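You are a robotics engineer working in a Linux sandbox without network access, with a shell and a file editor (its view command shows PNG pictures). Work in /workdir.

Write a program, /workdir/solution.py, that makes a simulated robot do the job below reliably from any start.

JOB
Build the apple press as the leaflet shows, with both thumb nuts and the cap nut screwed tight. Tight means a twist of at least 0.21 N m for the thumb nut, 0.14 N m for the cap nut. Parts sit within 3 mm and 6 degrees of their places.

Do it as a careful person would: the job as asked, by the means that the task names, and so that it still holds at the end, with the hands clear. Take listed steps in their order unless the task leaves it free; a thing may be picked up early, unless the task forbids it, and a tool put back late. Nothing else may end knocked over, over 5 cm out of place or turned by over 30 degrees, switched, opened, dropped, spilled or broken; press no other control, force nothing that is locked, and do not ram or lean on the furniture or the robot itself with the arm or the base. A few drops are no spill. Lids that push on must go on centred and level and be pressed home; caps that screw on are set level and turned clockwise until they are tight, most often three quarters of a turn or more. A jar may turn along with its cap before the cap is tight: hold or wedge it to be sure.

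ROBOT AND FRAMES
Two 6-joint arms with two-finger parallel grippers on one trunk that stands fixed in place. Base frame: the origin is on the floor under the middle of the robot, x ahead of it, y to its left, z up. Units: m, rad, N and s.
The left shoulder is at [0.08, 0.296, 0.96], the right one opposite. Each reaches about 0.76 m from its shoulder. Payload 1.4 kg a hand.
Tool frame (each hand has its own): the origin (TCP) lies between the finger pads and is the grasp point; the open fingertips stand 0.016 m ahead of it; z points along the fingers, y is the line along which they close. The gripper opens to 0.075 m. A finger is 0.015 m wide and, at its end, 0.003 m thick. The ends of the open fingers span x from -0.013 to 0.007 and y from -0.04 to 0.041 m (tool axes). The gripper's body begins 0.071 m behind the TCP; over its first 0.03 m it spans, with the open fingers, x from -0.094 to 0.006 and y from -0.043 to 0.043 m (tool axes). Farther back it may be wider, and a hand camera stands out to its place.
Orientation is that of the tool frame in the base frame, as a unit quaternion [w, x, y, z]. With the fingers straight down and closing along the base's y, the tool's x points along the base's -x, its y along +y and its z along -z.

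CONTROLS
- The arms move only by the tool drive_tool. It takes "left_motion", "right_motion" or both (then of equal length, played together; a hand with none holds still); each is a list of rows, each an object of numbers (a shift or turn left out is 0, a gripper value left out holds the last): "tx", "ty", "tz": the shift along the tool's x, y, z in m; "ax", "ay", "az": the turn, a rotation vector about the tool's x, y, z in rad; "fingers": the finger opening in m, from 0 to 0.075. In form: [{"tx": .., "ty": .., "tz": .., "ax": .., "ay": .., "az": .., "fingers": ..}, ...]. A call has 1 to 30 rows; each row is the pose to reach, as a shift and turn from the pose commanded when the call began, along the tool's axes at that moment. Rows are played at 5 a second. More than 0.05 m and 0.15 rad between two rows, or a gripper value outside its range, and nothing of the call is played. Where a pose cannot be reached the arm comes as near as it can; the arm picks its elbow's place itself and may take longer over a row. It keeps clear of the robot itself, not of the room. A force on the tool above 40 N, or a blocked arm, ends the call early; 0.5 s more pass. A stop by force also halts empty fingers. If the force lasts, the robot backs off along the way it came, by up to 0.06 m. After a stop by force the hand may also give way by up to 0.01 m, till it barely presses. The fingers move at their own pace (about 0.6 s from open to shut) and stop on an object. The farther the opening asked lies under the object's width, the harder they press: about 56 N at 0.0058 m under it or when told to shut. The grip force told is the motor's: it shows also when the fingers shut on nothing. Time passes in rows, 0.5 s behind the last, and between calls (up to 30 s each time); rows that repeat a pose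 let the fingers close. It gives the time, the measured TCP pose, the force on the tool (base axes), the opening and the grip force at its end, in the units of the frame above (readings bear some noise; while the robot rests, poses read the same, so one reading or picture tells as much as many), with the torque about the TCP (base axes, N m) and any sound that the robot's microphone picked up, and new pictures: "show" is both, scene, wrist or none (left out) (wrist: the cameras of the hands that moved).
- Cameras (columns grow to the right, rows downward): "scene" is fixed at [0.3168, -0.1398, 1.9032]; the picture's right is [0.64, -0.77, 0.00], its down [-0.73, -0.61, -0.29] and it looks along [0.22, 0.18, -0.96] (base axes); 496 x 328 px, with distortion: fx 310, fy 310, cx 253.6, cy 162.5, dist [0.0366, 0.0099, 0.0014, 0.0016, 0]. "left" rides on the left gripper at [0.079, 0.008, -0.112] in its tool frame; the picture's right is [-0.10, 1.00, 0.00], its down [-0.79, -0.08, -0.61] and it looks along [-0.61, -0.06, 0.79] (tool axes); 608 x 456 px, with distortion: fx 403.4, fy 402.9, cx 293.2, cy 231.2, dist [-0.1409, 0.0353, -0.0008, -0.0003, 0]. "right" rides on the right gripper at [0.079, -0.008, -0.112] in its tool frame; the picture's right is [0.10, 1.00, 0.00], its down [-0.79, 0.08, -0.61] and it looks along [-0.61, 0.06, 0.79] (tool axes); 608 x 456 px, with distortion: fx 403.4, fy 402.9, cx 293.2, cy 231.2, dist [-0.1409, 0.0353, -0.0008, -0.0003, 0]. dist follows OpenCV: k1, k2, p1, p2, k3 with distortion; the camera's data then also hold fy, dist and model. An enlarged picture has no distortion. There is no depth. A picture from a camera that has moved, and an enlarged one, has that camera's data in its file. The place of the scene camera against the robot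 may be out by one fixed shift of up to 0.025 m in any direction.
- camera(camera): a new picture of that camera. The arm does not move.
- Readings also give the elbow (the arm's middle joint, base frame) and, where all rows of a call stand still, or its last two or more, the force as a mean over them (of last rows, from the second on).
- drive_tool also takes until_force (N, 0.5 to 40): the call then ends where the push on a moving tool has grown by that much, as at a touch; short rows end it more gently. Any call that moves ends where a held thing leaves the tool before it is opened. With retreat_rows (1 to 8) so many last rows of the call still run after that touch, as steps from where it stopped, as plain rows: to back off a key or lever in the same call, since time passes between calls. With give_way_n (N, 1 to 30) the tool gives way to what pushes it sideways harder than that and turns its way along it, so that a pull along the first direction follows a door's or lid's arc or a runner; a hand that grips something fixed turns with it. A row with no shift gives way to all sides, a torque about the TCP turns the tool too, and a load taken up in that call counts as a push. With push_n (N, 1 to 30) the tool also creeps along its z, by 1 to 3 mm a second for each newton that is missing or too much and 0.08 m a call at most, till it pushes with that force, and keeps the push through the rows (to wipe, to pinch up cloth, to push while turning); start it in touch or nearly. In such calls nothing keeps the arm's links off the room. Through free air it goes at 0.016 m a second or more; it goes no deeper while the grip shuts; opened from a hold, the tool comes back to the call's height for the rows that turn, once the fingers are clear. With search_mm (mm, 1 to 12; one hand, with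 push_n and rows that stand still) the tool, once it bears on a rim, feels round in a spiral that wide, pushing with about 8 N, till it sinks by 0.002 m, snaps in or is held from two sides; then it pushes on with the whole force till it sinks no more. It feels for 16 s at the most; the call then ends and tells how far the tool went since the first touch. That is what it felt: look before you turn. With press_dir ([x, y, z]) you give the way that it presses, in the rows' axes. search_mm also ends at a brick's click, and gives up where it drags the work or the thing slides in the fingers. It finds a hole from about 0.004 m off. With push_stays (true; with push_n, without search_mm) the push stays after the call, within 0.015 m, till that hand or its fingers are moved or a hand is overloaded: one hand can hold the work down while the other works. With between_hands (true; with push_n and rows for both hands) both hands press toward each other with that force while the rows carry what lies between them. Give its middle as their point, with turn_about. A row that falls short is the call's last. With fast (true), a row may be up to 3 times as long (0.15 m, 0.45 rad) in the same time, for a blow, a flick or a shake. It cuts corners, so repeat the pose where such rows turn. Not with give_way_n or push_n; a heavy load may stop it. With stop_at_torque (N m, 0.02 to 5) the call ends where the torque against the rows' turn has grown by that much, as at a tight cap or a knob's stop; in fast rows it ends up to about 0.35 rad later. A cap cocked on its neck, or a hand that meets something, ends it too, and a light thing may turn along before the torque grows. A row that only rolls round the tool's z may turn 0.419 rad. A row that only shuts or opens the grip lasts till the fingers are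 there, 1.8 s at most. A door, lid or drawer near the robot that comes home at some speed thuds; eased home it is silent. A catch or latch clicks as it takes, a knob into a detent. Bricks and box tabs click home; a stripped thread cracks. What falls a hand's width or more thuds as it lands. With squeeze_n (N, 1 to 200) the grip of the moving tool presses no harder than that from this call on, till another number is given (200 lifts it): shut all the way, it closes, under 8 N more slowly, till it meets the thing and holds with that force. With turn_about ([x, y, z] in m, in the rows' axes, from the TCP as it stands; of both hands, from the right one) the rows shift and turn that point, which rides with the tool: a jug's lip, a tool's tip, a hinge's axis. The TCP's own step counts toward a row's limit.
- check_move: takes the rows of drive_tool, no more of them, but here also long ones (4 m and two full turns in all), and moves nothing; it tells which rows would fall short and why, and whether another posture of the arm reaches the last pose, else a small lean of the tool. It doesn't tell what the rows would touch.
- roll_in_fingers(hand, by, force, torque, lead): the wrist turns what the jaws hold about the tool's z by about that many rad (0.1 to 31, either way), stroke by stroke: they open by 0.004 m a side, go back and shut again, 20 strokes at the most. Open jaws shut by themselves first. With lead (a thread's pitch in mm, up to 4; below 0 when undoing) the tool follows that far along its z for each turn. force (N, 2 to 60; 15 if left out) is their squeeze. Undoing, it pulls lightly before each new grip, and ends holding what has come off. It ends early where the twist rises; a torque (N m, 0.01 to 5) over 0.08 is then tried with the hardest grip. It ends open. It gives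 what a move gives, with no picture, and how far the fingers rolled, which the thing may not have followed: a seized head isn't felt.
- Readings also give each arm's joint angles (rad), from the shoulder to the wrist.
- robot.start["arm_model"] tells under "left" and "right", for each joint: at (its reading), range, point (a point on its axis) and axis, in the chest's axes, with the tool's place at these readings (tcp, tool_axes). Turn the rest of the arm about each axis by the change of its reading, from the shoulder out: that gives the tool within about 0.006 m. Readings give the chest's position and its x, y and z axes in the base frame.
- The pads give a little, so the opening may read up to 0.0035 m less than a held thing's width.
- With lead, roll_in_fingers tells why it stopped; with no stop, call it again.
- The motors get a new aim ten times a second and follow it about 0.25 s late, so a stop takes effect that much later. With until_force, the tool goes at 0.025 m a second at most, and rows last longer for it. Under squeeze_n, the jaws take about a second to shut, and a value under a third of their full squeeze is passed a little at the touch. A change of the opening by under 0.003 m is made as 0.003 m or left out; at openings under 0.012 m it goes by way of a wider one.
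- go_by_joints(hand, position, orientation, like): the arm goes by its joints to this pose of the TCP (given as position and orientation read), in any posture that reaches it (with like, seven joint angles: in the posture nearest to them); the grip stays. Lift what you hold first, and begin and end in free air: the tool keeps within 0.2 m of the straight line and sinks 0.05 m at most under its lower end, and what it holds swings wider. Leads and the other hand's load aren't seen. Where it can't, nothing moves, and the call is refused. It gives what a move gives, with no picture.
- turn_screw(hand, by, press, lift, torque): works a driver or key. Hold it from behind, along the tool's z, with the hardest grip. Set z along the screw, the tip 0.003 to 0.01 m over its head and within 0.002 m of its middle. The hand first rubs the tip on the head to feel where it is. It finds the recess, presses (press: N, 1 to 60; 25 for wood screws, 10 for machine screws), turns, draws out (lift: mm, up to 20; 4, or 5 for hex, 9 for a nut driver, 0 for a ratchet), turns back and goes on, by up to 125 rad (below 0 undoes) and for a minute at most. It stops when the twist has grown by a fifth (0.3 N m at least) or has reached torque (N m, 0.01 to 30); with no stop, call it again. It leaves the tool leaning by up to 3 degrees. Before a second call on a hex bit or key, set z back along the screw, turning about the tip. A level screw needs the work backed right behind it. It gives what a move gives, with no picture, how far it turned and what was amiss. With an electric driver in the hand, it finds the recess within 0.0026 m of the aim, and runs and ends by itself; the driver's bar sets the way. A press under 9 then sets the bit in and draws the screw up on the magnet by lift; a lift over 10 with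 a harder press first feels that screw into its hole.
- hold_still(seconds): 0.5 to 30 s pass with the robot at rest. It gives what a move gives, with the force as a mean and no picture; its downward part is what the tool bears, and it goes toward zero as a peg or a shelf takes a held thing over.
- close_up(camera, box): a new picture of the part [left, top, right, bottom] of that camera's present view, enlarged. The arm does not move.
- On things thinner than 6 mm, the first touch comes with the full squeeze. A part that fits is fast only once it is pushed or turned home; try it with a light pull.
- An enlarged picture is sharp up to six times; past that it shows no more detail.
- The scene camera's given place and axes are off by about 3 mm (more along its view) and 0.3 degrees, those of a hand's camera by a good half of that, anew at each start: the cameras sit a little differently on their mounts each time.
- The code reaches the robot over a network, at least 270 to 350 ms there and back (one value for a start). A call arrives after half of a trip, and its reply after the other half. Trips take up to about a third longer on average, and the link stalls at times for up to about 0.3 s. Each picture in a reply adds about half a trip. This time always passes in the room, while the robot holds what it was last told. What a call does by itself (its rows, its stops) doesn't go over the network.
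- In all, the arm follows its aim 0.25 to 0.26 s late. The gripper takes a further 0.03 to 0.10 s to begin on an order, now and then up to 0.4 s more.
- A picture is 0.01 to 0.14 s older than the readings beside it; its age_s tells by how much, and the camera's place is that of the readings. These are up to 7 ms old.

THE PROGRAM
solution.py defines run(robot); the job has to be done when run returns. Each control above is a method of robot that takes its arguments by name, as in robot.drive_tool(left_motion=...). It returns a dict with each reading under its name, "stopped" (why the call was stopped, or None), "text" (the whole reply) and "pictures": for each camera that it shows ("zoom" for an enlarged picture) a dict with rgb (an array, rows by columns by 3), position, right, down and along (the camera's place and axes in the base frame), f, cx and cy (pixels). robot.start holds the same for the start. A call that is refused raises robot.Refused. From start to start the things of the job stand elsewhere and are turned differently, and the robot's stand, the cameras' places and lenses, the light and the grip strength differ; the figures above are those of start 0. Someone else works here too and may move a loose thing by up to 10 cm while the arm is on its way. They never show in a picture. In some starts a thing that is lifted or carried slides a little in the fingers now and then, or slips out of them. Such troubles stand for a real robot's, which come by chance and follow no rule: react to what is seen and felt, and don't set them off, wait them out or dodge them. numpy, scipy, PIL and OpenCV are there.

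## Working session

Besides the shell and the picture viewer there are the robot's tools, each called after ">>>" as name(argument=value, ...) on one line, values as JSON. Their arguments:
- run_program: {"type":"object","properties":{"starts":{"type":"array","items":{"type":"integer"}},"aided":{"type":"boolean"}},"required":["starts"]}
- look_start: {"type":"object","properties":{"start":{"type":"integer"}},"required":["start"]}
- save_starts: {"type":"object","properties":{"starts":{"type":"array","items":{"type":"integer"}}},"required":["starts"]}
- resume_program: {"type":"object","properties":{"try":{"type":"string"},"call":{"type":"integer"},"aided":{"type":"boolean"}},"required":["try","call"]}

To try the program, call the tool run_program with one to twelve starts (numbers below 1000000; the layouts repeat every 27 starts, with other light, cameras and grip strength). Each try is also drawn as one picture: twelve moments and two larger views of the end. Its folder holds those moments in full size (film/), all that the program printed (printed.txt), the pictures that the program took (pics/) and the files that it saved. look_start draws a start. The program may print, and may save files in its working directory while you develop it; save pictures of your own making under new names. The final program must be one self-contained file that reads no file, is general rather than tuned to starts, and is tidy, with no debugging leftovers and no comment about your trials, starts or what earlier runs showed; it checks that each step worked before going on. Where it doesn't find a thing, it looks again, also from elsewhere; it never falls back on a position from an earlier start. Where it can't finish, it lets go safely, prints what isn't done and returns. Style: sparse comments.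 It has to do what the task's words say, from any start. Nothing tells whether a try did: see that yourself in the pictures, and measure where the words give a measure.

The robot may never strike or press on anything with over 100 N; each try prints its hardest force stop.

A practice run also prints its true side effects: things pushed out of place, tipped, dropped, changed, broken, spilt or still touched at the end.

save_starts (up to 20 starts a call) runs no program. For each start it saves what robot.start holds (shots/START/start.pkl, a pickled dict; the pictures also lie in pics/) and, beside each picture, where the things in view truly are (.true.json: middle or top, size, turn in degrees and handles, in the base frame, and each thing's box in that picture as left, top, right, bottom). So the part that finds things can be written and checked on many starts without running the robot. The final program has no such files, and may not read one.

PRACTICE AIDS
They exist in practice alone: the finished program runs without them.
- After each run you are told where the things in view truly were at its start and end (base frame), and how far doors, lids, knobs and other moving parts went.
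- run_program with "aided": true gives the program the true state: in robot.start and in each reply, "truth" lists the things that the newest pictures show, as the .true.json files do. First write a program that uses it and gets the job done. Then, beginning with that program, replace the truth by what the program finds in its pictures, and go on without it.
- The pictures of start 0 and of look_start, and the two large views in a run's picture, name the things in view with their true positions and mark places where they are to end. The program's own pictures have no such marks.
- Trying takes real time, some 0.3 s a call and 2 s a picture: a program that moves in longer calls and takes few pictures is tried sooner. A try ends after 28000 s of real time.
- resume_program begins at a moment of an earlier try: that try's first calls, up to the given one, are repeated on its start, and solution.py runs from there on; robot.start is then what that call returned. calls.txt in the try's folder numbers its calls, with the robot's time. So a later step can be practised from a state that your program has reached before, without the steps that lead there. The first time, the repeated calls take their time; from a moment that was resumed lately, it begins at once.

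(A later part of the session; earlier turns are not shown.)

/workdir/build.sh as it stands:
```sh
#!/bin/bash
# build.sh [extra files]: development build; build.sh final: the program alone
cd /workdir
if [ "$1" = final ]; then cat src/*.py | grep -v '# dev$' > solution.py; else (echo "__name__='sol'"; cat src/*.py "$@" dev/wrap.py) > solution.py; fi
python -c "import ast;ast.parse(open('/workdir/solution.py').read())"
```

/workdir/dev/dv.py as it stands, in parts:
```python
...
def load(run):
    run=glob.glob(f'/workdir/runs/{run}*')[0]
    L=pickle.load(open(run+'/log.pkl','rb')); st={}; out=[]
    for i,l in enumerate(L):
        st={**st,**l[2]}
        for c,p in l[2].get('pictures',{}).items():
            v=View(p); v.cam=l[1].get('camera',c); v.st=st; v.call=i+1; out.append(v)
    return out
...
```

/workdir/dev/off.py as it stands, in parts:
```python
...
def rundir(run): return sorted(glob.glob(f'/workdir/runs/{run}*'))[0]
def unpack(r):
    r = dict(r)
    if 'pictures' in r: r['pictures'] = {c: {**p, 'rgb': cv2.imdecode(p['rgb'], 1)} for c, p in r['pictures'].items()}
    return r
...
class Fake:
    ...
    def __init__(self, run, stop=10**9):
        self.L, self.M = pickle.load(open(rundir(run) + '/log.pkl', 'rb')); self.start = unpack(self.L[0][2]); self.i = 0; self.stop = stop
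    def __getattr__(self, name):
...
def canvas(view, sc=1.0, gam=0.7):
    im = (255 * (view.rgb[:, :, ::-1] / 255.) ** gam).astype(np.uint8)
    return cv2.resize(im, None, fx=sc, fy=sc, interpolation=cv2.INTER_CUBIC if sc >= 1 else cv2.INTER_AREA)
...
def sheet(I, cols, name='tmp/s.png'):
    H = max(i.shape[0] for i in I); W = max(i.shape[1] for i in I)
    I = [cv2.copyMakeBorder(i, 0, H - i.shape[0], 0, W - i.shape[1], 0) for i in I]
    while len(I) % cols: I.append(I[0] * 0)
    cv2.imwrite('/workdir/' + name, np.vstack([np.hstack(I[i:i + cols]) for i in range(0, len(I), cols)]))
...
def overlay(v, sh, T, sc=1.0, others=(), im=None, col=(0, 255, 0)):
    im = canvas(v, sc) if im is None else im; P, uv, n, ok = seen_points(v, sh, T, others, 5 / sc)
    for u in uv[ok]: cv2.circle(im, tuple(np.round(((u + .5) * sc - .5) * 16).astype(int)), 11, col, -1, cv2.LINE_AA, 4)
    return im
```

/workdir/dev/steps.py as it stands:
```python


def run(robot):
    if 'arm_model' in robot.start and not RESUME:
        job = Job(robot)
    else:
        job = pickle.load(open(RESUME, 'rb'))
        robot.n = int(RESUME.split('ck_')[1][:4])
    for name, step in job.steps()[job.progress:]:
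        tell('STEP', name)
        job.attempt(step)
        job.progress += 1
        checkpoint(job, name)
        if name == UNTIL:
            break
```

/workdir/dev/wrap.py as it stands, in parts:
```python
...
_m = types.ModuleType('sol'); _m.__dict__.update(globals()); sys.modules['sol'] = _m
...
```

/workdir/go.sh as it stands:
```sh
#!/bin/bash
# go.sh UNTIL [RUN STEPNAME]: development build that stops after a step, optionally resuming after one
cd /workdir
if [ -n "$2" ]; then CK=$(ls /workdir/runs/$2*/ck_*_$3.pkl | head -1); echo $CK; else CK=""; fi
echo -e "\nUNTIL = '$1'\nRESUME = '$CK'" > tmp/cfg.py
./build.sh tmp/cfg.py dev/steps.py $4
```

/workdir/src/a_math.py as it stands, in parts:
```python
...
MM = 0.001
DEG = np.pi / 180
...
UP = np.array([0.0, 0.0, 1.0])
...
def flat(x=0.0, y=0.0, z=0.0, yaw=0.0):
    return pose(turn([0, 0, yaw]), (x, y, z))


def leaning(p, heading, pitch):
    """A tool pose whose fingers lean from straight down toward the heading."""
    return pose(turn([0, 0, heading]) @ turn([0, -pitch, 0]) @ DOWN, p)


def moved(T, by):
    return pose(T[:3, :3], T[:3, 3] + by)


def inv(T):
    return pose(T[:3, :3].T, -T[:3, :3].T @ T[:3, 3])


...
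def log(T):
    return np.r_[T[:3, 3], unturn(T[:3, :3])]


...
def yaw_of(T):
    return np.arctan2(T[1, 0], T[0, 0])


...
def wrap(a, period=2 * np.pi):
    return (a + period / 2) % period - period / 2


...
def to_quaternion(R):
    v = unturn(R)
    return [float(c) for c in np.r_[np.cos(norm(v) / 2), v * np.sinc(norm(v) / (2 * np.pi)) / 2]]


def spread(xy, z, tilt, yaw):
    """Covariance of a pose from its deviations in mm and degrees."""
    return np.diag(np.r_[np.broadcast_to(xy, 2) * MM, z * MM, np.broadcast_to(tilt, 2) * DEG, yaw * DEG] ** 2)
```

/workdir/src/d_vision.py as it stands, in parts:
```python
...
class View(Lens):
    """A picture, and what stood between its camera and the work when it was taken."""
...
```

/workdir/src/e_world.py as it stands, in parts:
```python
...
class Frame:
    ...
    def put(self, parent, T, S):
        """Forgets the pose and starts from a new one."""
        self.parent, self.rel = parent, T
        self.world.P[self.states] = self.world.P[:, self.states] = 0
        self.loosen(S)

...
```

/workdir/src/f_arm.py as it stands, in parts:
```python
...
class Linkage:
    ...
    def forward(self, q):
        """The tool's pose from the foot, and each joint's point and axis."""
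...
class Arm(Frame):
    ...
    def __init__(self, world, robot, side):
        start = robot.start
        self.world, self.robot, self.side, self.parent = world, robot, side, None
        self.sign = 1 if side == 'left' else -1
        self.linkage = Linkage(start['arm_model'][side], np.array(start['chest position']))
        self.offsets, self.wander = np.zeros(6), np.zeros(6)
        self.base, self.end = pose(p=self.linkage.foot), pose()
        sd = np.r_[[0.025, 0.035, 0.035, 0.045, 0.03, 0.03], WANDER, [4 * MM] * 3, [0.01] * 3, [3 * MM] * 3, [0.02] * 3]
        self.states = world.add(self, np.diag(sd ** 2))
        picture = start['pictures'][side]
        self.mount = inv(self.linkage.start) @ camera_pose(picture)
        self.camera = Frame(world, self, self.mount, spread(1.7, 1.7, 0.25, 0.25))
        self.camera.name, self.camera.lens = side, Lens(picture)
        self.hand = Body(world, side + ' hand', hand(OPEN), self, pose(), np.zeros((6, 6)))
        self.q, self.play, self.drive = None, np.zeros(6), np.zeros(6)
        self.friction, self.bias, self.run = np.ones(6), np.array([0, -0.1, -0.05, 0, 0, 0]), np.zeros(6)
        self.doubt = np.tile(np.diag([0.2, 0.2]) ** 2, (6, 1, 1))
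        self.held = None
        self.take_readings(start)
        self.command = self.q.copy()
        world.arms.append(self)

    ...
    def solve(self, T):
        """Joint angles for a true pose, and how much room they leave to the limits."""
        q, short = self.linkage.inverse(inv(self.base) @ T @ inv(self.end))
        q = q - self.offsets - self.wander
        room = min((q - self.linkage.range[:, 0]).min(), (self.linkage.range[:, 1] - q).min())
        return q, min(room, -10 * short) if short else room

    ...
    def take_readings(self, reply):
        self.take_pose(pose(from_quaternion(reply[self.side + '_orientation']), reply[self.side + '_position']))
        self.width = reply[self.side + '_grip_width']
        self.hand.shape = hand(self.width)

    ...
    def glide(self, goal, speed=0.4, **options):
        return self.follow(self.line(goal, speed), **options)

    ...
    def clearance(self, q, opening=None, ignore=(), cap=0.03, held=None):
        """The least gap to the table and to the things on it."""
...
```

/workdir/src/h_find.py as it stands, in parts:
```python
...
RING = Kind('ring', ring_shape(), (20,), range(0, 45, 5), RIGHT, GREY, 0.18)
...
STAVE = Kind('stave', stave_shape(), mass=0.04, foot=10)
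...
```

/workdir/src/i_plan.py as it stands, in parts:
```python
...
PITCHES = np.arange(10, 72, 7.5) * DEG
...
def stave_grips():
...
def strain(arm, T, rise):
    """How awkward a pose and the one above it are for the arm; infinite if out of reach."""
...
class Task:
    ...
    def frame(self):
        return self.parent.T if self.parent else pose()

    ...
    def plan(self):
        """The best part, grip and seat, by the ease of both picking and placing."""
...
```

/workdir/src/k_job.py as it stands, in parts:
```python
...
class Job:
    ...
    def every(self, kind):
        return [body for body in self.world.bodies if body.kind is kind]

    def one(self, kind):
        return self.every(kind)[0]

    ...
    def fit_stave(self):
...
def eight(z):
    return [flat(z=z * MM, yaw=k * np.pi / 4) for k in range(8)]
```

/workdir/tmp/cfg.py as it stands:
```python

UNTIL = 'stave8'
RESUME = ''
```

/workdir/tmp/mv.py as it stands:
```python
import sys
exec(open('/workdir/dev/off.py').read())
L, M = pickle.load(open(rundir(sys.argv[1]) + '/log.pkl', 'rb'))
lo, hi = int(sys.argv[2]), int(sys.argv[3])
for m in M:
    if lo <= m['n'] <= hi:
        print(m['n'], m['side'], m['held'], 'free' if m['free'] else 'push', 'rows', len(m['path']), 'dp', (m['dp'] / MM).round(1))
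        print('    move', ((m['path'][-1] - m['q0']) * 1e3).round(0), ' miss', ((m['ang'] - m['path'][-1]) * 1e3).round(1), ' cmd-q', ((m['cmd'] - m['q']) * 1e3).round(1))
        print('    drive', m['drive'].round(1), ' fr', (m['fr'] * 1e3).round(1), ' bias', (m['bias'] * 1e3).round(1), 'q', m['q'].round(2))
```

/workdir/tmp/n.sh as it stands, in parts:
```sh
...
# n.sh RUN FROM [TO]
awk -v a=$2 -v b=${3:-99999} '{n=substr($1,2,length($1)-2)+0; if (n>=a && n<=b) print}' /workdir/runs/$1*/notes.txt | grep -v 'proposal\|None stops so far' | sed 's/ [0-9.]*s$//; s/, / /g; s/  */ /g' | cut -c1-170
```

```bash
cd /workdir && python tmp/mv.py 022_start0 39 42;  python tmp/mv.py 022_start0 75 83; python tmp/mv.py 022_start0 65 69
```

```text
39 left None free rows 5 dp [-0.6  0.9 -1.3]
    move [  4.  30.  36. -65.  -2.  -4.]  miss [ -0.1  -3.4  12.7 -12.1   1.8  -0.1]  cmd-q [  7.4  26.2   5.5  -8.   -4.9 -10.3]
    drive [ 1.   1.   1.  -1.  -0.2 -1. ]  fr [1318.  1000.9  867.4 1022.7  845.9 1057. ]  bias [  0.3  -5.2 -94.6   4.6 -20.9  14.6] q [0.66 0.78 1.49 0.43 1.81 0.64]
40 left None free rows 2 dp [-1.9  1.3 -3.1]
    move [ 0.  8. -4. -5.  0.  0.]  miss [ 0.5  4.   4.6  0.1  0.1 -0.7]  cmd-q [  6.8  21.4 -21.2 -15.2  -1.6   2.1]
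    drive [ 1.  1. -1. -1.  0.  0.]  fr [1318.   941.   867.4 1024.   845.9 1057. ]  bias [  0.3 -65.1 -94.6   3.3 -20.9  14.6] q [0.66 0.79 1.49 0.43 1.81 0.64]
41 left None free rows 2 dp [-1.3  1.  -1.5]
    move [  0.   3. -19.  16.   0.   0.]  miss [ 0.  -2.   9.9 -6.1  0.   0. ]  cmd-q [  7.5  24.4 -25.6  21.2  -0.2   1.1]
    drive [ 1.  1. -1.  1.  0.  0.]  fr [1318.   941.  1138.8 1223.2  845.9 1057. ]  bias [   0.3  -65.1 -366.   202.6  -20.9   14.6] q [0.66 0.79 1.48 0.44 1.81 0.64]
42 left None free rows 2 dp [-0.2 -0.6  0.8]
    move [ -1.   3. -13.  10.   0.   0.]  miss [ 1.4 -1.1 -1.2  1.7 -0.1 -1.6]  cmd-q [ -0.2  23.6 -23.4  19.1   1.1   2.9]
    drive [ 0.1  1.  -1.   1.   0.   0. ]  fr [1318.   941.  1115.8 1187.3  845.9 1057. ]  bias [   0.3  -65.1 -343.   166.6  -20.9   14.6] q [0.66 0.8  1.46 0.45 1.8  0.63]
75 left None free rows 22 dp [ -1.5  -7.2 -11.4]
    move [ -548.  1273. -1215.   614.   554.  1359.]  miss [ 10.9  33.7 -13.4  12.3 -15.4  -2.6]  cmd-q [-18.2 -13.1  30.7 -22.   26.4  17.3]
    drive [-1.  1.  1. -1.  1.  1.]  fr [1318.  1110.6 1348.5 1060.9  908.1 1101.6]  bias [   0.3 -234.6  -67.5   -0.2  -83.   396.5] q [0.06 0.65 1.38 0.96 2.09 1.41]
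77 left None free rows 4 dp [-2.  -5.8 -8.6]
    move [ -8. -23.  41. -43.  14.   5.]  miss [  8.3  21.9  -4.9   7.4 -13.8  -0.4]  cmd-q [-15.5 -53.6  25.9 -16.9  24.8  15.4]
    drive [-1. -1.  1. -1.  1.  1.]  fr [1318.  1528.9 1471.6 1415.4 1400.5 1121.1]  bias [   0.3 -653.    55.6 -354.7  409.3  416. ] q [0.06 0.65 1.41 0.92 2.09 1.42]
79 left None free rows 5 dp [-0.4 -4.3 -0.7]
    move [-10.  -0.  51. -72.  10.   1.]  miss [ 9.8  0.3  2.4 -0.8 -0.6 -1.6]  cmd-q [-17.  -49.7  22.5 -15.2  24.7  17. ]
    drive [-1.  -0.9  1.  -1.   1.   1. ]  fr [1318.  1528.9 1443.3 1398.4 1409.1 1121.1]  bias [   0.3 -653.    27.3 -337.7  418.   416. ] q [0.06 0.65 1.46 0.85 2.1  1.42]
80 left None free rows 3 dp [ -4.   -3.8 -12.7]
    move [-10.   7.   3.  -9.   0.   0.]  miss [ 9.3 28.8  3.4 -0.3 -0.1 -0.2]  cmd-q [-16.5  -8.   20.5 -15.3   6.9   5.5]
    drive [-1.  1.  1. -1.  0.  0.]  fr [1318.  1528.9 1443.3 1388.4 1409.1 1121.1]  bias [   0.3 -653.    27.3 -327.8  418.   416. ] q [0.06 0.69 1.46 0.84 2.1  1.41]
81 left None free rows 5 dp [ 1.5 -4.1 -7.2]
    move [ -9.   0. -54.  53.   0.   0.]  miss [ 9.1 22.6 -8.8 -4.3  0.   0. ]  cmd-q [-16.4  -1.5 -14.1  12.9   6.3   3. ]
    drive [-1.  1. -1.  1.  0.  0.]  fr [1318.  1528.9 1194.9 1629.1 1409.1 1121.1]  bias [   0.3 -653.   275.8  -87.1  418.   416. ] q [0.06 0.71 1.4  0.89 2.1  1.42]
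82 left None free rows 4 dp [ 1.7 -4.   0.7]
    move [ -9. -14.  -6.  20.   0.   0.]  miss [  8.9   7.4 -15.3  10.3   0.    0. ]  cmd-q [-16.2 -60.1   0.5   1.8   6.8   4.7]
    drive [-1. -1. -1.  1.  0.  0.]  fr [1318.  1651.3  884.  1629.1 1409.1 1121.1]  bias [   0.3 -775.4  586.6  -87.1  418.   416. ] q [0.06 0.7  1.38 0.92 2.1  1.41]
83 left None free rows 5 dp [-1.3 -0.1 -0.2]
    move [  0. -31. -89. 121.   0.   0.]  miss [-0.1 -3.7  6.4 -1.  -1.3 -0.1]  cmd-q [ -8.5 -54.8 -11.3  13.    8.1   5.9]
    drive [-1. -1. -1.  1.  0.  0.]  fr [1318.  1638.1  915.2 1645.8 1409.1 1121.1]  bias [   0.3 -762.2  555.4  -70.4  418.   416. ] q [0.06 0.67 1.3  1.04 2.1  1.41]
65 right ring free rows 4 dp [1.2 1.4 2.3]
    move [-10.   9.  19. -28.   0.   0.]  miss [-0.3 -2.3 -2.4 -3.2  0.   0. ]  cmd-q [ -4.3  13.    9.5 -36.5  -6.6   7.5]
    drive [-1.  1.  1. -1.  0.  0.]  fr [ 944.9  974.7  922.3  850.1 1098.7  990.3]  bias [  96.8 -139.1  -60.9  -71.1  236.4  101. ] q [-0.74  0.8   1.34  0.4   1.6   0.05]
68 right ring push rows 4 dp [-1.6  0.1 -4.7]
    move [  2.   5.  35. -40.   0.   0.]  miss [ -2.2   5.7   8.  -10.    0.    0. ]  cmd-q [  3.8  15.1   6.  -11.4   0.4   2.2]
    drive [ 0.5  1.   1.  -1.   0.   0. ]  fr [ 944.9  974.7  922.3  850.1 1098.7  990.3]  bias [  96.8 -139.1  -60.9  -71.1  236.4  101. ] q [-0.74  0.82  1.38  0.36  1.6   0.05]
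69 right ring push rows 3 dp [-0.2 -0.2  0.8]
    move [ 1.  3. -9.  5. -6. -4.]  miss [-0.8 -2.6  1.4  0.9 -2.2  2. ]  cmd-q [  7.1  14.8 -26.9  -0.7 -14.9  -6.3]
    drive [ 1.  1. -1.  1. -1. -1.]  fr [ 944.9  974.7  922.3  850.1 1098.7  990.3]  bias [  96.8 -139.1  -60.9  -71.1  236.4  101. ] q [-0.74  0.82  1.37  0.37  1.58  0.04]
```

```bash
cd /workdir && cat > tmp/x1.py <<'EOF'
def run(robot):
    job = Job(robot); arm = job.left
    def show(tag): print(tag, robot.t, 'drive', arm.drive.round(1), 'lag', ((arm.command - arm.q) * 1e3).round(1), 'q', (arm.q * 1e3).round(1), flush=True)
    def sync():
        T = moved(arm.linkage.forward(arm.command)[0], arm.linkage.foot)
        r = robot.go_by_joints(hand='left', position=[float(c) for c in T[:3, 3]], orientation=to_quaternion(T[:3, :3]))
        arm.take_readings(r); show('sync'); print(r['text'].split('\n')[-2:])
    A = leaning((0.47, 0.2, 0.96), 0.2, 0.5)
    def cycle(speed):
        for dz in (0.03, 0, 0.03, 0):
            arm.glide(moved(A, dz * UP), speed); show(f'glide {dz} {speed}'); print('      miss', ((arm.T - moved(A, dz * UP))[:3, 3] / MM).round(1))
    arm.glide(A, 0.6); show('go')
    cycle(0.25)
    sync()
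    cycle(0.25); cycle(0.1)
    arm.glide(moved(A, [0.0, 0.08, 0.03]), 0.6, until_force=0.5); show('stop')
    arm.glide(A, 0.4); show('go')
    cycle(0.25)
    sync()
    cycle(0.25)
EOF
./build.sh tmp/x1.py
```

```text
(no output)
```

>>> run_program(starts=[0], aided=true)

```text
start 0: the program ran to its end; ended at 62 s after 25 calls; force stops 0; side effects: none; picture: runs/023_start0/film.png
truly, at the start (base frame, m): press stand middle [0.566, 0.017, 0.846], turned -90.0 degrees; socket ring middle [0.656, -0.206, 0.75], turned -86.0 degrees; oak stave middle [0.45, 0.342, 0.805], turned -102.0 degrees; oak stave middle [0.518, 0.328, 0.805], turned -102.0 degrees; oak stave middle [0.44, 0.293, 0.805], turned -102.0 degrees; oak stave middle [0.508, 0.279, 0.805], turned -102.0 degrees; oak stave middle [0.498, 0.23, 0.805], turned -102.0 degrees; oak stave middle [0.43, 0.244, 0.805], turned -102.0 degrees; oak stave middle [0.42, 0.195, 0.805], turned -102.0 degrees; oak stave middle [0.488, 0.181, 0.805], turned -102.0 degrees; basket hoop middle [0.729, -0.4, 0.753], turned -85.0 degrees; pressing plate middle [0.449, -0.183, 0.774], turned -94.0 degrees; press beam middle [0.665, 0.283, 0.808], turned -116.0 degrees; hand wheel middle [0.438, -0.387, 0.747], turned -75.0 degrees; thumb nut middle [0.431, -0.091, 0.748], turned -86.0 degrees; thumb nut middle [0.533, -0.271, 0.748], turned -58.0 degrees
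truly, at the end (base frame, m): press stand middle [0.566, 0.017, 0.846], turned -90.0 degrees; socket ring middle [0.656, -0.206, 0.75], turned -86.0 degrees; oak stave middle [0.45, 0.342, 0.805], turned -102.0 degrees; oak stave middle [0.518, 0.328, 0.805], turned -102.0 degrees; oak stave middle [0.44, 0.293, 0.805], turned -102.0 degrees; oak stave middle [0.508, 0.279, 0.805], turned -102.0 degrees; oak stave middle [0.498, 0.23, 0.805], turned -102.0 degrees; oak stave middle [0.43, 0.244, 0.805], turned -102.0 degrees; oak stave middle [0.42, 0.195, 0.805], turned -102.0 degrees; oak stave middle [0.488, 0.181, 0.805], turned -102.0 degrees; basket hoop middle [0.729, -0.4, 0.753], turned -85.0 degrees; pressing plate middle [0.449, -0.183, 0.774], turned -94.0 degrees; press beam middle [0.665, 0.283, 0.808], turned -116.0 degrees; hand wheel middle [0.438, -0.387, 0.747], turned -75.0 degrees; thumb nut middle [0.431, -0.091, 0.748], turned -86.0 degrees; thumb nut middle [0.533, -0.271, 0.748], turned -58.0 degrees
27.5 drive [-1.  -0.5 -1.   1.  -0.1  1. ] lag [ -4.3 -14.  -19.   13.3  -2.6   4.4] q [ 279.6  313.  1443.8  934.9 1796.8  438.7]
      miss [0.3 0.5 0.9]
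glide 0 0.1 31.0 drive [-0.2 -0.3  1.  -1.  -1.  -1. ] lag [ -1.2  -9.7   7.4  -7.4 -11.   -6. ] q [ 284.8  313.8 1573.7  803.6 1795.4  427.6]
      miss [ 0.2  0.7 -1.6]
glide 0.03 0.1 34.5 drive [ 0.6 -0.6 -1.   1.  -1.   1. ] lag [  5.5 -17.4 -16.7  12.3  -5.8  12.7] q [ 286.5  314.  1446.   931.9 1789.8  430.4]
      miss [ 0.2 -0.3  0.3]
glide 0 0.1 38.1 drive [ 1.  -0.4  1.  -1.   1.   1. ] lag [ 5.7 -4.7  8.9 -9.1  8.4  5.4] q [ 290.   308.1 1569.   809.2 1799.3  437.6]
      miss [-0.  -0.5  1.4]
stop 39.5 drive [0. 0. 0. 0. 0. 0.] lag [0. 0. 0. 0. 0. 0.] q [ 288.3  307.3 1570.9  807.7 1798.6  436. ]
go 41.1 drive [-1.  1. -1.  1. -1. -1.] lag [ -7.3  23.3 -19.2  13.3 -12.   -7.5] q [ 282.6  310.5 1568.3  810.5 1796.   429.1]
glide 0.03 0.25 43.6 drive [-1.   1.  -1.   1.  -1.   0.6] lag [ -8.2  24.  -28.6  19.1 -14.    7.4] q [ 283.4  308.4 1460.5  923.4 1797.9  431.9]
      miss [-1.1 -0.2 -1.6]
glide 0 0.25 46.0 drive [-1.  1.  1. -1. -1.  1.] lag [ -7.8  25.2   6.8  -5.3 -12.8   9.8] q [ 283.1  308.6 1570.8  805.7 1796.7  433.3]
      miss [ 0.2 -0.7  1.2]
glide 0.03 0.25 48.5 drive [-1.  1. -1.  1. -1.  1.] lag [ -7.2  23.5 -28.9  20.3 -12.3   3.8] q [ 282.5  308.9 1456.8  924.2 1796.2  439.3]
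      miss [-0.5 -0.6  0.1]
glide 0 0.25 50.9 drive [-1.  1.  1. -1. -1. -1.] lag [ -6.5  23.6   3.   -5.3 -10.5 -13.4] q [ 281.8  310.1 1573.7  807.3 1794.4  435. ]
      miss [-0.8 -0.4  0.3]
sync 51.9 drive [-1.  1.  1. -1. -1. -1.] lag [-6.  18.1  1.7 -4.6 -9.1 -9.6] q [ 281.3  315.7 1575.   806.6 1793.   431.2]
['chest position: [0.0, 0.0, 0.9602]', 'chest axes: [[1.0, 0.0, 0.0], [0.0, 1.0, 0.0], [0.0, 0.0, 1.0]]']
glide 0.03 0.25 54.4 drive [-1.  -0.6 -1.   1.   0.2 -0.8] lag [ -4.8 -14.9 -22.5  17.7   2.9  -4.7] q [ 280.1  312.5 1447.9  928.7 1795.3  428.8]
      miss [ 0.6 -0.1  0. ]
glide 0 0.25 56.8 drive [-0.6 -0.3  1.  -1.   1.   1. ] lag [ -1.4  -6.7  17.8 -17.1  12.5   7. ] q [ 281.1  312.5 1556.8  820.1 1795.2  436.1]
      miss [ 0.5 -0.3  2.7]
glide 0.03 0.25 59.3 drive [-0.1 -0.8 -1.   1.   1.  -0.4] lag [  1.2 -15.7 -28.3  18.8  10.3  -7. ] q [ 282.9  307.7 1454.8  927.6 1797.4  435.4]
      miss [-0.6  0.4 -0.2]
glide 0 0.25 61.7 drive [ 0.3  1.   1.  -1.   0.9 -1. ] lag [  1.   15.6  19.1 -21.8   6.4 -12.9] q [ 287.6  321.3 1560.3  820.5 1800.2  434.5]
      miss [-0.2  0.8 -0.8]
```

```bash
cd /workdir && head -32 runs/023_start0/printed.txt
```

```text
go 3.3 drive [ 1.  1. -1. -1.  1.  1.] lag [  8.6  16.  -18.3 -13.5  10.1   8.5] q [ 285.3  317.  1567.5  805.9 1798.   435.5]
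glide 0.03 0.25 5.8 drive [ 1.  -0.9 -1.   1.   0.5 -0. ] lag [  8.4 -21.9 -21.3  15.7   2.9  -3.9] q [ 287.3  311.2 1453.4  930.4 1799.   435.9]
      miss [-0.8  0.9 -1.3]
glide 0 0.25 8.3 drive [ 1.   0.1  1.  -1.  -0.7 -1. ] lag [  7.2   1.1  10.9 -17.7  -5.8  -4.4] q [ 288.5  310.4 1574.5  812.3 1793.6  426. ]
      miss [-2.1  0.6 -1.5]
glide 0.03 0.25 10.7 drive [ 0.9  0.1 -1.   1.   0.1  1. ] lag [  6.1   4.7 -20.5  19.5   2.1   8.3] q [ 288.8  306.6 1450.7  925.3 1795.3  434.8]
      miss [ 0.6 -0.6  1.7]
glide 0 0.25 13.2 drive [ 0.7  1.   1.  -1.   0.9  0.5] lag [ 3.  21.5  4.4 -6.4 10.3  1.9] q [ 289.3  310.  1576.1  799.1 1796.8  435.4]
      miss [ 0.5 -0.7  0.1]
sync 14.2 drive [ 0.7  1.   1.  -1.   0.9  0.5] lag [ 3.  21.5  3.7 -5.6 10.3  1.9] q [ 289.3  310.1 1576.8  798.3 1796.8  435.4]
['chest position: [0.0, 0.0, 0.9602]', 'chest axes: [[1.0, 0.0, 0.0], [0.0, 1.0, 0.0], [0.0, 0.0, 1.0]]']
glide 0.03 0.25 16.6 drive [ 0.   1.  -1.   1.   1.  -0.5] lag [  0.1  21.2 -24.   17.7  10.6  -7. ] q [ 285.7  309.1 1454.1  928.9 1797.1  434.3]
      miss [-1.  -0.2  0.1]
glide 0 0.25 19.1 drive [-0.6  1.   1.  -1.   1.  -1. ] lag [ -3.4  19.9  11.1 -10.1  10.2  -6.9] q [ 282.6  311.6 1565.3  808.2 1797.5  428.5]
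      miss [ 1.  -0.5  2.4]
glide 0.03 0.25 21.6 drive [-1.   1.  -1.   1.   0.8  1. ] lag [ -6.1  20.3 -30.5  21.2   8.3   4.4] q [ 281.4  312.2 1459.1  925.4 1797.5  438.7]
      miss [-1.1 -0.1 -2.1]
glide 0 0.25 24.1 drive [-1.   1.   1.  -1.   0.7 -1. ] lag [ -6.1  18.2  16.5 -16.5   5.5  -6.1] q [ 281.4  315.5 1561.4  815.3 1798.5  427.7]
      miss [ 0.4 -0.   1.5]
glide 0.03 0.1 27.5 drive [-1.  -0.5 -1.   1.  -0.1  1. ] lag [ -4.3 -14.  -19.   13.3  -2.6   4.4] q [ 279.6  313.  1443.8  934.9 1796.8  438.7]
      miss [0.3 0.5 0.9]
glide 0 0.1 31.0 drive [-0.2 -0.3  1.  -1.  -1.  -1. ] lag [ -1.2  -9.7   7.4  -7.4 -11.   -6. ] q [ 284.8  313.8 1573.7  803.6 1795.4  427.6]
      miss [ 0.2  0.7 -1.6]
glide 0.03 0.1 34.5 drive [ 0.6 -0.6 -1.   1.  -1.   1. ] lag [  5.5 -17.4 -16.7  12.3  -5.8  12.7] q [ 286.5  314.  1446.   931.9 1789.8  430.4]
      miss [ 0.2 -0.3  0.3]
glide 0 0.1 38.1 drive [ 1.  -0.4  1.  -1.   1.   1. ] lag [ 5.7 -4.7  8.9 -9.1  8.4  5.4] q [ 290.   308.1 1569.   809.2 1799.3  437.6]
      miss [-0.  -0.5  1.4]
stop 39.5 drive [0. 0. 0. 0. 0. 0.] lag [0. 0. 0. 0. 0. 0.] q [ 288.3  307.3 1570.9  807.7 1798.6  436. ]
go 41.1 drive [-1.  1. -1.  1. -1. -1.] lag [ -7.3  23.3 -19.2  13.3 -12.   -7.5] q [ 282.6  310.5 1568.3  810.5 1796.   429.1]
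glide 0.03 0.25 43.6 drive [-1.   1.  -1.   1.  -1.   0.6] lag [ -8.2  24.  -28.6  19.1 -14.    7.4] q [ 283.4  308.4 1460.5  923.4 1797.9  431.9]
      miss [-1.1 -0.2 -1.6]
glide 0 0.25 46.0 drive [-1.  1.  1. -1. -1.  1.] lag [ -7.8  25.2   6.8  -5.3 -12.8   9.8] q [ 283.1  308.6 1570.8  805.7 1796.7  433.3]
```

```bash
cd /workdir && ./go.sh stave8 && cat > tmp/d1.py <<'EOF'
exec(open('/workdir/dev/off.py').read())
class R: n = 0; t = 0
_m.ROBOT = R()
job = pickle.load(open(glob.glob('/workdir/runs/022_start3/ck_*_stave1.pkl')[0], 'rb'))
def fit(task):
    body, grip, seat = task.plan(); arm = task.arm
    print(grip.heading / DEG, grip.pitch / DEG, (task.frame() @ seat)[:3, 3], yaw_of(task.frame() @ seat) / DEG)
    print(arm.linkage.range.T)
    for h in np.arange(0, 0.15, 0.02):
        T = task.frame() @ flat(z=h) @ seat @ grip.T
        q, room = arm.solve(T); print(round(h, 2), q, round(room, 2), round(arm.clearance(q, grip.width, [body], held=(body.shape, inv(grip.T))) / MM, 1))
job.handler.fit = fit
job.fit_stave()
EOF
python tmp/d1.py
```

```text
90.0 55.0 [0.564 0.015 0.78 ] -179.73100334110063
[[-2.583 -1.536  0.34  -1.536  0.035 -2.059]
 [ 3.019  2.059  3.054  1.536  3.107  2.059]]
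0.0 [ 0.321  1.05   0.845  0.808  0.659 -1.022] 0.51 -6.1
0.02 [ 0.321  1.044  0.778  0.882  0.659 -1.022] 0.44 1.2
0.04 [ 0.321  1.049  0.687  0.967  0.658 -1.023] 0.35 7.0
0.06 [ 0.32   1.076  0.556  1.072  0.658 -1.023] 0.22 7.0
0.08 [ 0.32   1.193  0.243  1.269  0.658 -1.023] -0.1 7.0
0.1 [ 0.32   1.157  0.243  1.304  0.658 -1.024] -0.1 10.4
0.12 [ 0.32   1.123  0.243  1.339  0.658 -1.024] -0.17 14.2
0.14 [ 0.32   1.09   0.243  1.372  0.658 -1.024] -0.26 26.0
```

```bash
cd /workdir && cat > tmp/d2.py <<'EOF'
exec(open('/workdir/dev/off.py').read())
class R: n = 0; t = 0
_m.ROBOT = R()
job = pickle.load(open(glob.glob('/workdir/runs/022_start3/ck_*_ring.pkl')[0], 'rb'))
arm, ring, staves = job.left, job.one(RING), job.every(STAVE)
ring.rel = flat(z=0.0398)
pk = [P @ flat(57.15 * MM) for P in eight(0)]
ang = [round(np.degrees(np.arctan2(*((ring.T @ P - ring.T)[1::-1, 3])))) for P in pk]
print('rack picks')
for s in staves[:]:
    row = []
    for k in range(4):
        best = min(((g.cost + strain(arm, s.T @ g.T, 0.035), g.pitch / DEG) for g in stave_grips() if abs(g.heading - k * np.pi / 2) < 0.01))
        row.append(f'{wrap(yaw_of(s.T) + k * np.pi / 2) / DEG:5.0f}: {best[0]:4.1f}@{best[1]:.0f}')
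    print(s.T[:2, 3], *row)
for s, P in zip(staves, pk): s.put(ring, P, spread(1, 1, 1, 1))
for i, (s, P) in enumerate(zip(staves, pk)):
    print('pocket', ang[i])
    for k in range(4):
        for pitch in PITCHES:
            row = []
            for g in stave_grips():
                if abs(g.heading - k * np.pi / 2) < 0.01 and g.pitch == pitch:
                    T = s.T @ g.T; c = strain(arm, T, 0.035)
                    if c > 3.5: continue
                    q = arm.solve(T)[0]
                    top = max(h for h in np.arange(0, 0.16, 0.01) if arm.solve(moved(T, h * UP))[1] > 0.05)
                    gaps = [arm.clearance(q, g.loose, ig, 0.009, held=()) / MM for ig in (staves, [s])]
                    row.append(f'z{g.point[2] / MM:.0f} {gaps[0]:4.1f}/{gaps[1]:4.1f}'); info = f'{c:.1f} top {top:.2f}'
            if row: print('   ', 'WT'[k % 2], f'{wrap(yaw_of(s.T) + k * np.pi / 2) / DEG:4.0f} p{pitch / DEG:.0f}', info, *row)
EOF
python tmp/d2.py
```

```text
rack picks
[0.429 0.351]   -91:  0.9@10    -1:  0.0@18    89:  0.5@10   179:  inf@10
[0.427 0.301]   -91:  0.6@10    -1:  0.0@18    89:  0.6@10   179:  inf@10
[0.426 0.251]   -91:  0.5@10    -1:  0.0@18    89:  0.8@10   179:  inf@10
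[0.425 0.201]   -91:  0.5@10    -1:  0.0@18    89:  1.4@10   179:  inf@10
[0.499 0.349]   -91:  1.0@10    -1:  0.0@18    89:  0.6@18   179:  inf@10
[0.497 0.299]   -91:  0.8@10    -1:  0.0@18    89:  0.8@10   179:  inf@10
[0.496 0.249]   -91:  0.7@18    -1:  0.0@18    89:  0.9@10   179:  inf@10
[0.495 0.199]   -91:  0.6@18    -1:  0.0@18    89:  1.2@10   179:  inf@10
pocket -90
    W  -90 p40 1.0 top 0.05 z93 -15.8/-15.8 z101 -15.8/-15.8
    W  -90 p48 0.6 top 0.09 z93 -20.1/-20.1 z101 -20.1/-20.1
    W  -90 p55 0.7 top 0.14 z93 -21.8/-21.8 z101 -21.8/-21.8
    W  -90 p63 0.9 top 0.15 z93 -21.1/-21.1 z101 -21.0/-21.0
    W  -90 p70 1.0 top 0.15 z93 -17.8/-17.8 z101 -17.8/-17.8
    T    0 p32 1.7 top 0.03 z87 -2.4/-2.4 z87 -2.8/-2.8 z104  6.3/ 6.3
    T    0 p40 0.2 top 0.09 z87 -0.4/-0.4 z87 -2.2/-2.2 z104  9.0/ 8.1
    T    0 p48 0.3 top 0.14 z87  3.9/-1.1 z87  2.3/ 0.3 z104  9.0/ 5.5
    T    0 p55 0.4 top 0.15 z87  7.6/-3.2 z87  6.7/-2.8 z104  9.0/ 3.0
    T    0 p63 0.4 top 0.15 z87  9.0/-2.9 z87  9.0/-2.9 z104  9.0/-0.4
    T    0 p70 0.5 top 0.15 z87  9.0/-4.9 z87  9.0/-3.1 z104  9.0/-1.5
pocket -45
    W  -45 p32 1.5 top 0.03 z93  9.0/-0.8 z101  9.0/ 0.9
    W  -45 p40 0.0 top 0.11 z93  9.0/-0.8 z101  9.0/ 0.9
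    W  -45 p48 0.0 top 0.15 z93  9.0/-1.0 z101  9.0/ 0.9
    W  -45 p55 0.0 top 0.15 z93  9.0/-1.3 z101  9.0/ 1.0
    W  -45 p63 0.0 top 0.15 z93  9.0/-1.0 z101  9.0/ 0.6
    W  -45 p70 0.1 top 0.15 z93  9.0/-0.5 z101  9.0/ 0.2
pocket 0
    W    0 p40 0.1 top 0.09 z93  9.0/-0.8 z101  9.0/ 0.9
    W    0 p48 0.2 top 0.14 z93  9.0/-1.0 z101  9.0/ 0.9
    W    0 p55 0.2 top 0.15 z93  9.0/-1.3 z101  9.0/ 1.0
    W    0 p63 0.3 top 0.15 z93  9.0/-1.0 z101  9.0/ 0.6
    W    0 p70 0.3 top 0.15 z93  9.0/-0.5 z101  9.0/-0.4
    T  -90 p55 1.5 top 0.05 z87  9.0/-3.2 z87  9.0/-2.8 z104  9.0/ 3.0
    T  -90 p63 1.1 top 0.09 z87  9.0/-2.9 z87  9.0/-2.9 z104  9.0/-0.4
    T  -90 p70 1.4 top 0.14 z87  7.3/-4.9 z87  9.0/-3.1 z104  7.3/-1.5
pocket 45
    W   45 p70 3.0 top 0.04 z93  9.0/-1.5 z101  9.0/-1.5
    T  -45 p25 0.8 top 0.04 z87  9.0/ 7.9 z87  9.0/ 9.0 z104  9.0/ 9.0
    T  -45 p32 0.1 top 0.11 z87  9.0/ 5.0 z87  9.0/ 8.1 z104  9.0/ 9.0
    T  -45 p40 0.1 top 0.15 z87  0.7/ 0.7 z87  4.7/ 4.6 z104  0.7/ 0.7
    T  -45 p48 0.1 top 0.15 z87 -6.5/-6.5 z87 -4.3/-4.3 z104 -2.9/-2.9
    T  -45 p55 0.1 top 0.15 z87 -18.0/-18.0 z87 -15.9/-15.9 z104 -4.4/-4.4
    T  -45 p63 0.1 top 0.15 z87 -23.9/-23.9 z87 -25.5/-25.5 z104 -10.7/-10.7
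    T  -45 p70 0.1 top 0.15 z87 -16.4/-16.4 z87 -20.4/-20.4 z104 -14.2/-14.2
pocket 90
    W  -90 p18 2.0 top 0.03 z93  2.6/ 0.7
    W  -90 p25 1.1 top 0.06 z93 -4.7/-4.7 z101 -3.8/-3.8
    W  -90 p32 0.6 top 0.08 z93 -2.2/-2.2 z101 -3.2/-3.2
    W  -90 p40 0.6 top 0.11 z93 -3.6/-3.6 z101 -3.4/-3.4
    W  -90 p48 0.8 top 0.14 z93 -5.9/-5.9 z101 -3.0/-3.0
    W  -90 p55 1.0 top 0.15 z93 -6.2/-6.2 z101 -3.7/-3.7
    W  -90 p63 1.2 top 0.15 z93 -3.6/-3.6 z101 -3.6/-3.6
    W  -90 p70 1.7 top 0.15 z93 -3.0/-3.0 z101 -1.2/-1.2
    T    0 p18 0.5 top 0.06 z87 -2.9/-2.9 z87 -2.8/-2.8 z104  0.1/ 0.1
    T    0 p25 0.1 top 0.11 z87 -2.3/-2.3 z87 -2.8/-2.8 z104  2.6/ 2.6
    T    0 p32 0.1 top 0.15 z87 -2.9/-2.9 z87 -2.6/-2.6 z104  6.2/ 6.2
    T    0 p40 0.1 top 0.15 z87 -0.9/-0.9 z87 -2.8/-2.8 z104  9.0/ 8.1
    T    0 p48 0.2 top 0.15 z87  3.9/-1.1 z87  1.3/ 0.3 z104  9.0/ 5.5
    T    0 p55 0.2 top 0.15 z87  7.6/-3.2 z87  6.7/-2.8 z104  9.0/ 3.0
    T    0 p63 0.3 top 0.15 z87  9.0/-2.9 z87  9.0/-2.9 z104  9.0/-0.4
    T    0 p70 0.3 top 0.15 z87  9.0/-4.9 z87  9.0/-3.1 z104  9.0/-1.5
pocket 135
    T -135 p10 2.7 top 0.03 z87  9.0/ 7.6 z87  9.0/ 3.9
    W  -45 p10 1.1 top 0.05 z93  9.0/ 1.4 z101  9.0/ 1.7
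    W  -45 p18 0.0 top 0.10 z93  9.0/ 0.7 z101  9.0/ 2.1
    W  -45 p25 0.0 top 0.15 z93  9.0/ 1.1 z101  9.0/ 2.2
    W  -45 p32 0.0 top 0.15 z93  9.0/ 1.4 z101  9.0/ 2.2
    W  -45 p40 0.0 top 0.15 z93  9.0/ 1.6 z101  9.0/ 2.3
    W  -45 p48 0.1 top 0.15 z93  9.0/ 2.4 z101  9.0/ 2.4
    W  -45 p55 0.1 top 0.15 z93  9.0/ 2.3 z101  9.0/ 2.4
    W  -45 p63 0.1 top 0.15 z93  9.0/ 2.1 z101  9.0/ 2.4
    W  -45 p70 0.1 top 0.15 z93  9.0/ 1.9 z101  9.0/ 2.5
    T   45 p10 1.9 top 0.04 z87 -3.1/-3.1 z87 -3.2/-3.2
    T   45 p18 2.1 top 0.04 z87 -3.5/-3.5 z87 -2.1/-2.1 z104  9.0/ 9.0
    T   45 p25 1.8 top 0.05 z87  5.9/ 5.9 z87  3.9/ 3.9 z104  9.0/ 9.0
    T   45 p32 1.6 top 0.06 z87  9.0/ 5.0 z87  9.0/ 8.1 z104  9.0/ 9.0
    T   45 p40 1.6 top 0.06 z87  9.0/ 1.6 z87  9.0/ 4.6 z104  9.0/ 8.1
    T   45 p48 1.7 top 0.07 z87  9.0/-1.1 z87  9.0/ 0.3 z104  9.0/ 5.5
    T   45 p55 2.0 top 0.07 z87  9.0/-3.2 z87  9.0/-2.8 z104  9.0/ 3.0
    T   45 p63 2.4 top 0.06 z87  9.0/-2.9 z87  9.0/-2.9 z104  9.0/-0.4
    T   45 p70 3.4 top 0.04 z87  9.0/-4.9 z87  9.0/-3.1 z104  9.0/-1.5
pocket -180
    T  -90 p10 1.8 top 0.04 z87  9.0/ 7.6 z87  9.0/ 3.9
    T  -90 p18 0.8 top 0.06 z87  9.0/ 9.0 z87  9.0/ 6.4 z104  9.0/ 9.0
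    T  -90 p25 0.3 top 0.10 z87  9.0/ 7.9 z87  9.0/ 9.0 z104  9.0/ 9.0
    T  -90 p32 0.4 top 0.13 z87  9.0/ 5.0 z87  9.0/ 8.1 z104  9.0/ 9.0
    T  -90 p40 0.5 top 0.15 z87  9.0/ 1.6 z87  9.0/ 4.6 z104  9.0/ 8.1
    T  -90 p48 0.6 top 0.15 z87  9.0/-1.1 z87  9.0/ 0.3 z104  9.0/ 5.5
    T  -90 p55 0.8 top 0.15 z87  9.0/-3.2 z87  9.0/-2.8 z104  9.0/ 3.0
    T  -90 p63 1.0 top 0.15 z87  9.0/-2.9 z87  9.0/-2.9 z104  9.0/-0.4
    T  -90 p70 1.2 top 0.15 z87  7.3/-4.9 z87  9.0/-3.1 z104  7.3/-1.5
    W    0 p10 1.7 top 0.04 z93  9.0/ 1.4
    W    0 p18 0.3 top 0.08 z93  9.0/ 0.7 z101  9.0/ 2.1
    W    0 p25 0.1 top 0.12 z93  9.0/ 1.1 z101  9.0/ 2.2
    W    0 p32 0.2 top 0.15 z93  9.0/ 1.4 z101  9.0/ 2.2
    W    0 p40 0.2 top 0.15 z93  9.0/ 1.6 z101  9.0/ 2.3
    W    0 p48 0.3 top 0.15 z93  9.0/ 2.4 z101  9.0/ 2.4
    W    0 p55 0.4 top 0.15 z93  9.0/ 2.3 z101  9.0/ 2.4
    W    0 p63 0.5 top 0.15 z93  9.0/ 2.1 z101  9.0/ 2.4
    W    0 p70 0.5 top 0.15 z93  9.0/ 1.9 z101  9.0/ 2.5
pocket -135
    T  -45 p18 0.9 top 0.04 z87 -3.5/-3.5
    T  -45 p25 0.0 top 0.09 z87  5.9/ 5.9 z87  3.9/ 3.9 z104  9.0/ 9.0
    T  -45 p32 0.0 top 0.15 z87  9.0/ 5.0 z87  9.0/ 8.1 z104  9.0/ 9.0
    T  -45 p40 0.0 top 0.15 z87  9.0/ 1.6 z87  9.0/ 4.6 z104  9.0/ 8.1
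    T  -45 p48 0.0 top 0.15 z87  9.0/-1.1 z87  9.0/ 0.3 z104  9.0/ 5.5
    T  -45 p55 0.0 top 0.15 z87  9.0/-3.2 z87  9.0/-2.8 z104  9.0/ 3.0
    T  -45 p63 0.0 top 0.15 z87  9.0/-2.9 z87  9.0/-2.9 z104  9.0/-0.4
    T  -45 p70 0.0 top 0.15 z87  9.0/-4.9 z87  9.0/-3.1 z104  9.0/-1.5
```

```bash
cd /workdir && cat > tmp/ov.py <<'EOF'
# ov.py RUN calls cols scale [names] : pictures with the fitted edges of the last observation of each body
import sys
exec(open('/workdir/dev/off.py').read())
d = rundir(sys.argv[1]); L, M = pickle.load(open(d + '/log.pkl', 'rb')); S = pickle.load(open(d + '/seen.pkl', 'rb'))
calls = [int(c) for c in sys.argv[2].split(',')]; cols = int(sys.argv[3]); sc = float(sys.argv[4]); names = sys.argv[5].split(',') if len(sys.argv) > 5 else None
first = min(s['n'] for s in S); base = 0
if 'arm_model' not in L[0][2] or len(L) - 1 < max(s['n'] for s in S): base = int(open(d + '/notes.txt').read().split(']')[0][1:])
I = []
for c in calls:
    p = list(unpack(L[c - base][2])['pictures'].values())[0]; v = View(p, None); im = canvas(v, sc)
    for s in S:
        if s['n'] == c and (names is None or s['body'] in names) and s['count'] >= 12 and 'hand' not in s['body']:
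            v.T = s['camT']; v.hand = s['hands']; kind = [k for k, T, me in s['all'] if me][0]
            overlay(v, kind.shape, s['T'], sc, [(k.shape, T) for k, T, me in s['all'] if not me], im, (0, 255, 0) if s['good'] else (0, 0, 255))
    if S and [s for s in S if s['n'] == c and s['cam'] != 'scene'] or True: im = np.ascontiguousarray(im[::-1, ::-1])
    cv2.putText(im, str(c), (5, 20), 0, 0.7, (255, 255, 0), 2); I.append(im)
sheet(I, cols)
EOF
python tmp/ov.py 022_start3 82,83,88,89 2 1.3 stave,ring
```

```text
(no output)
```

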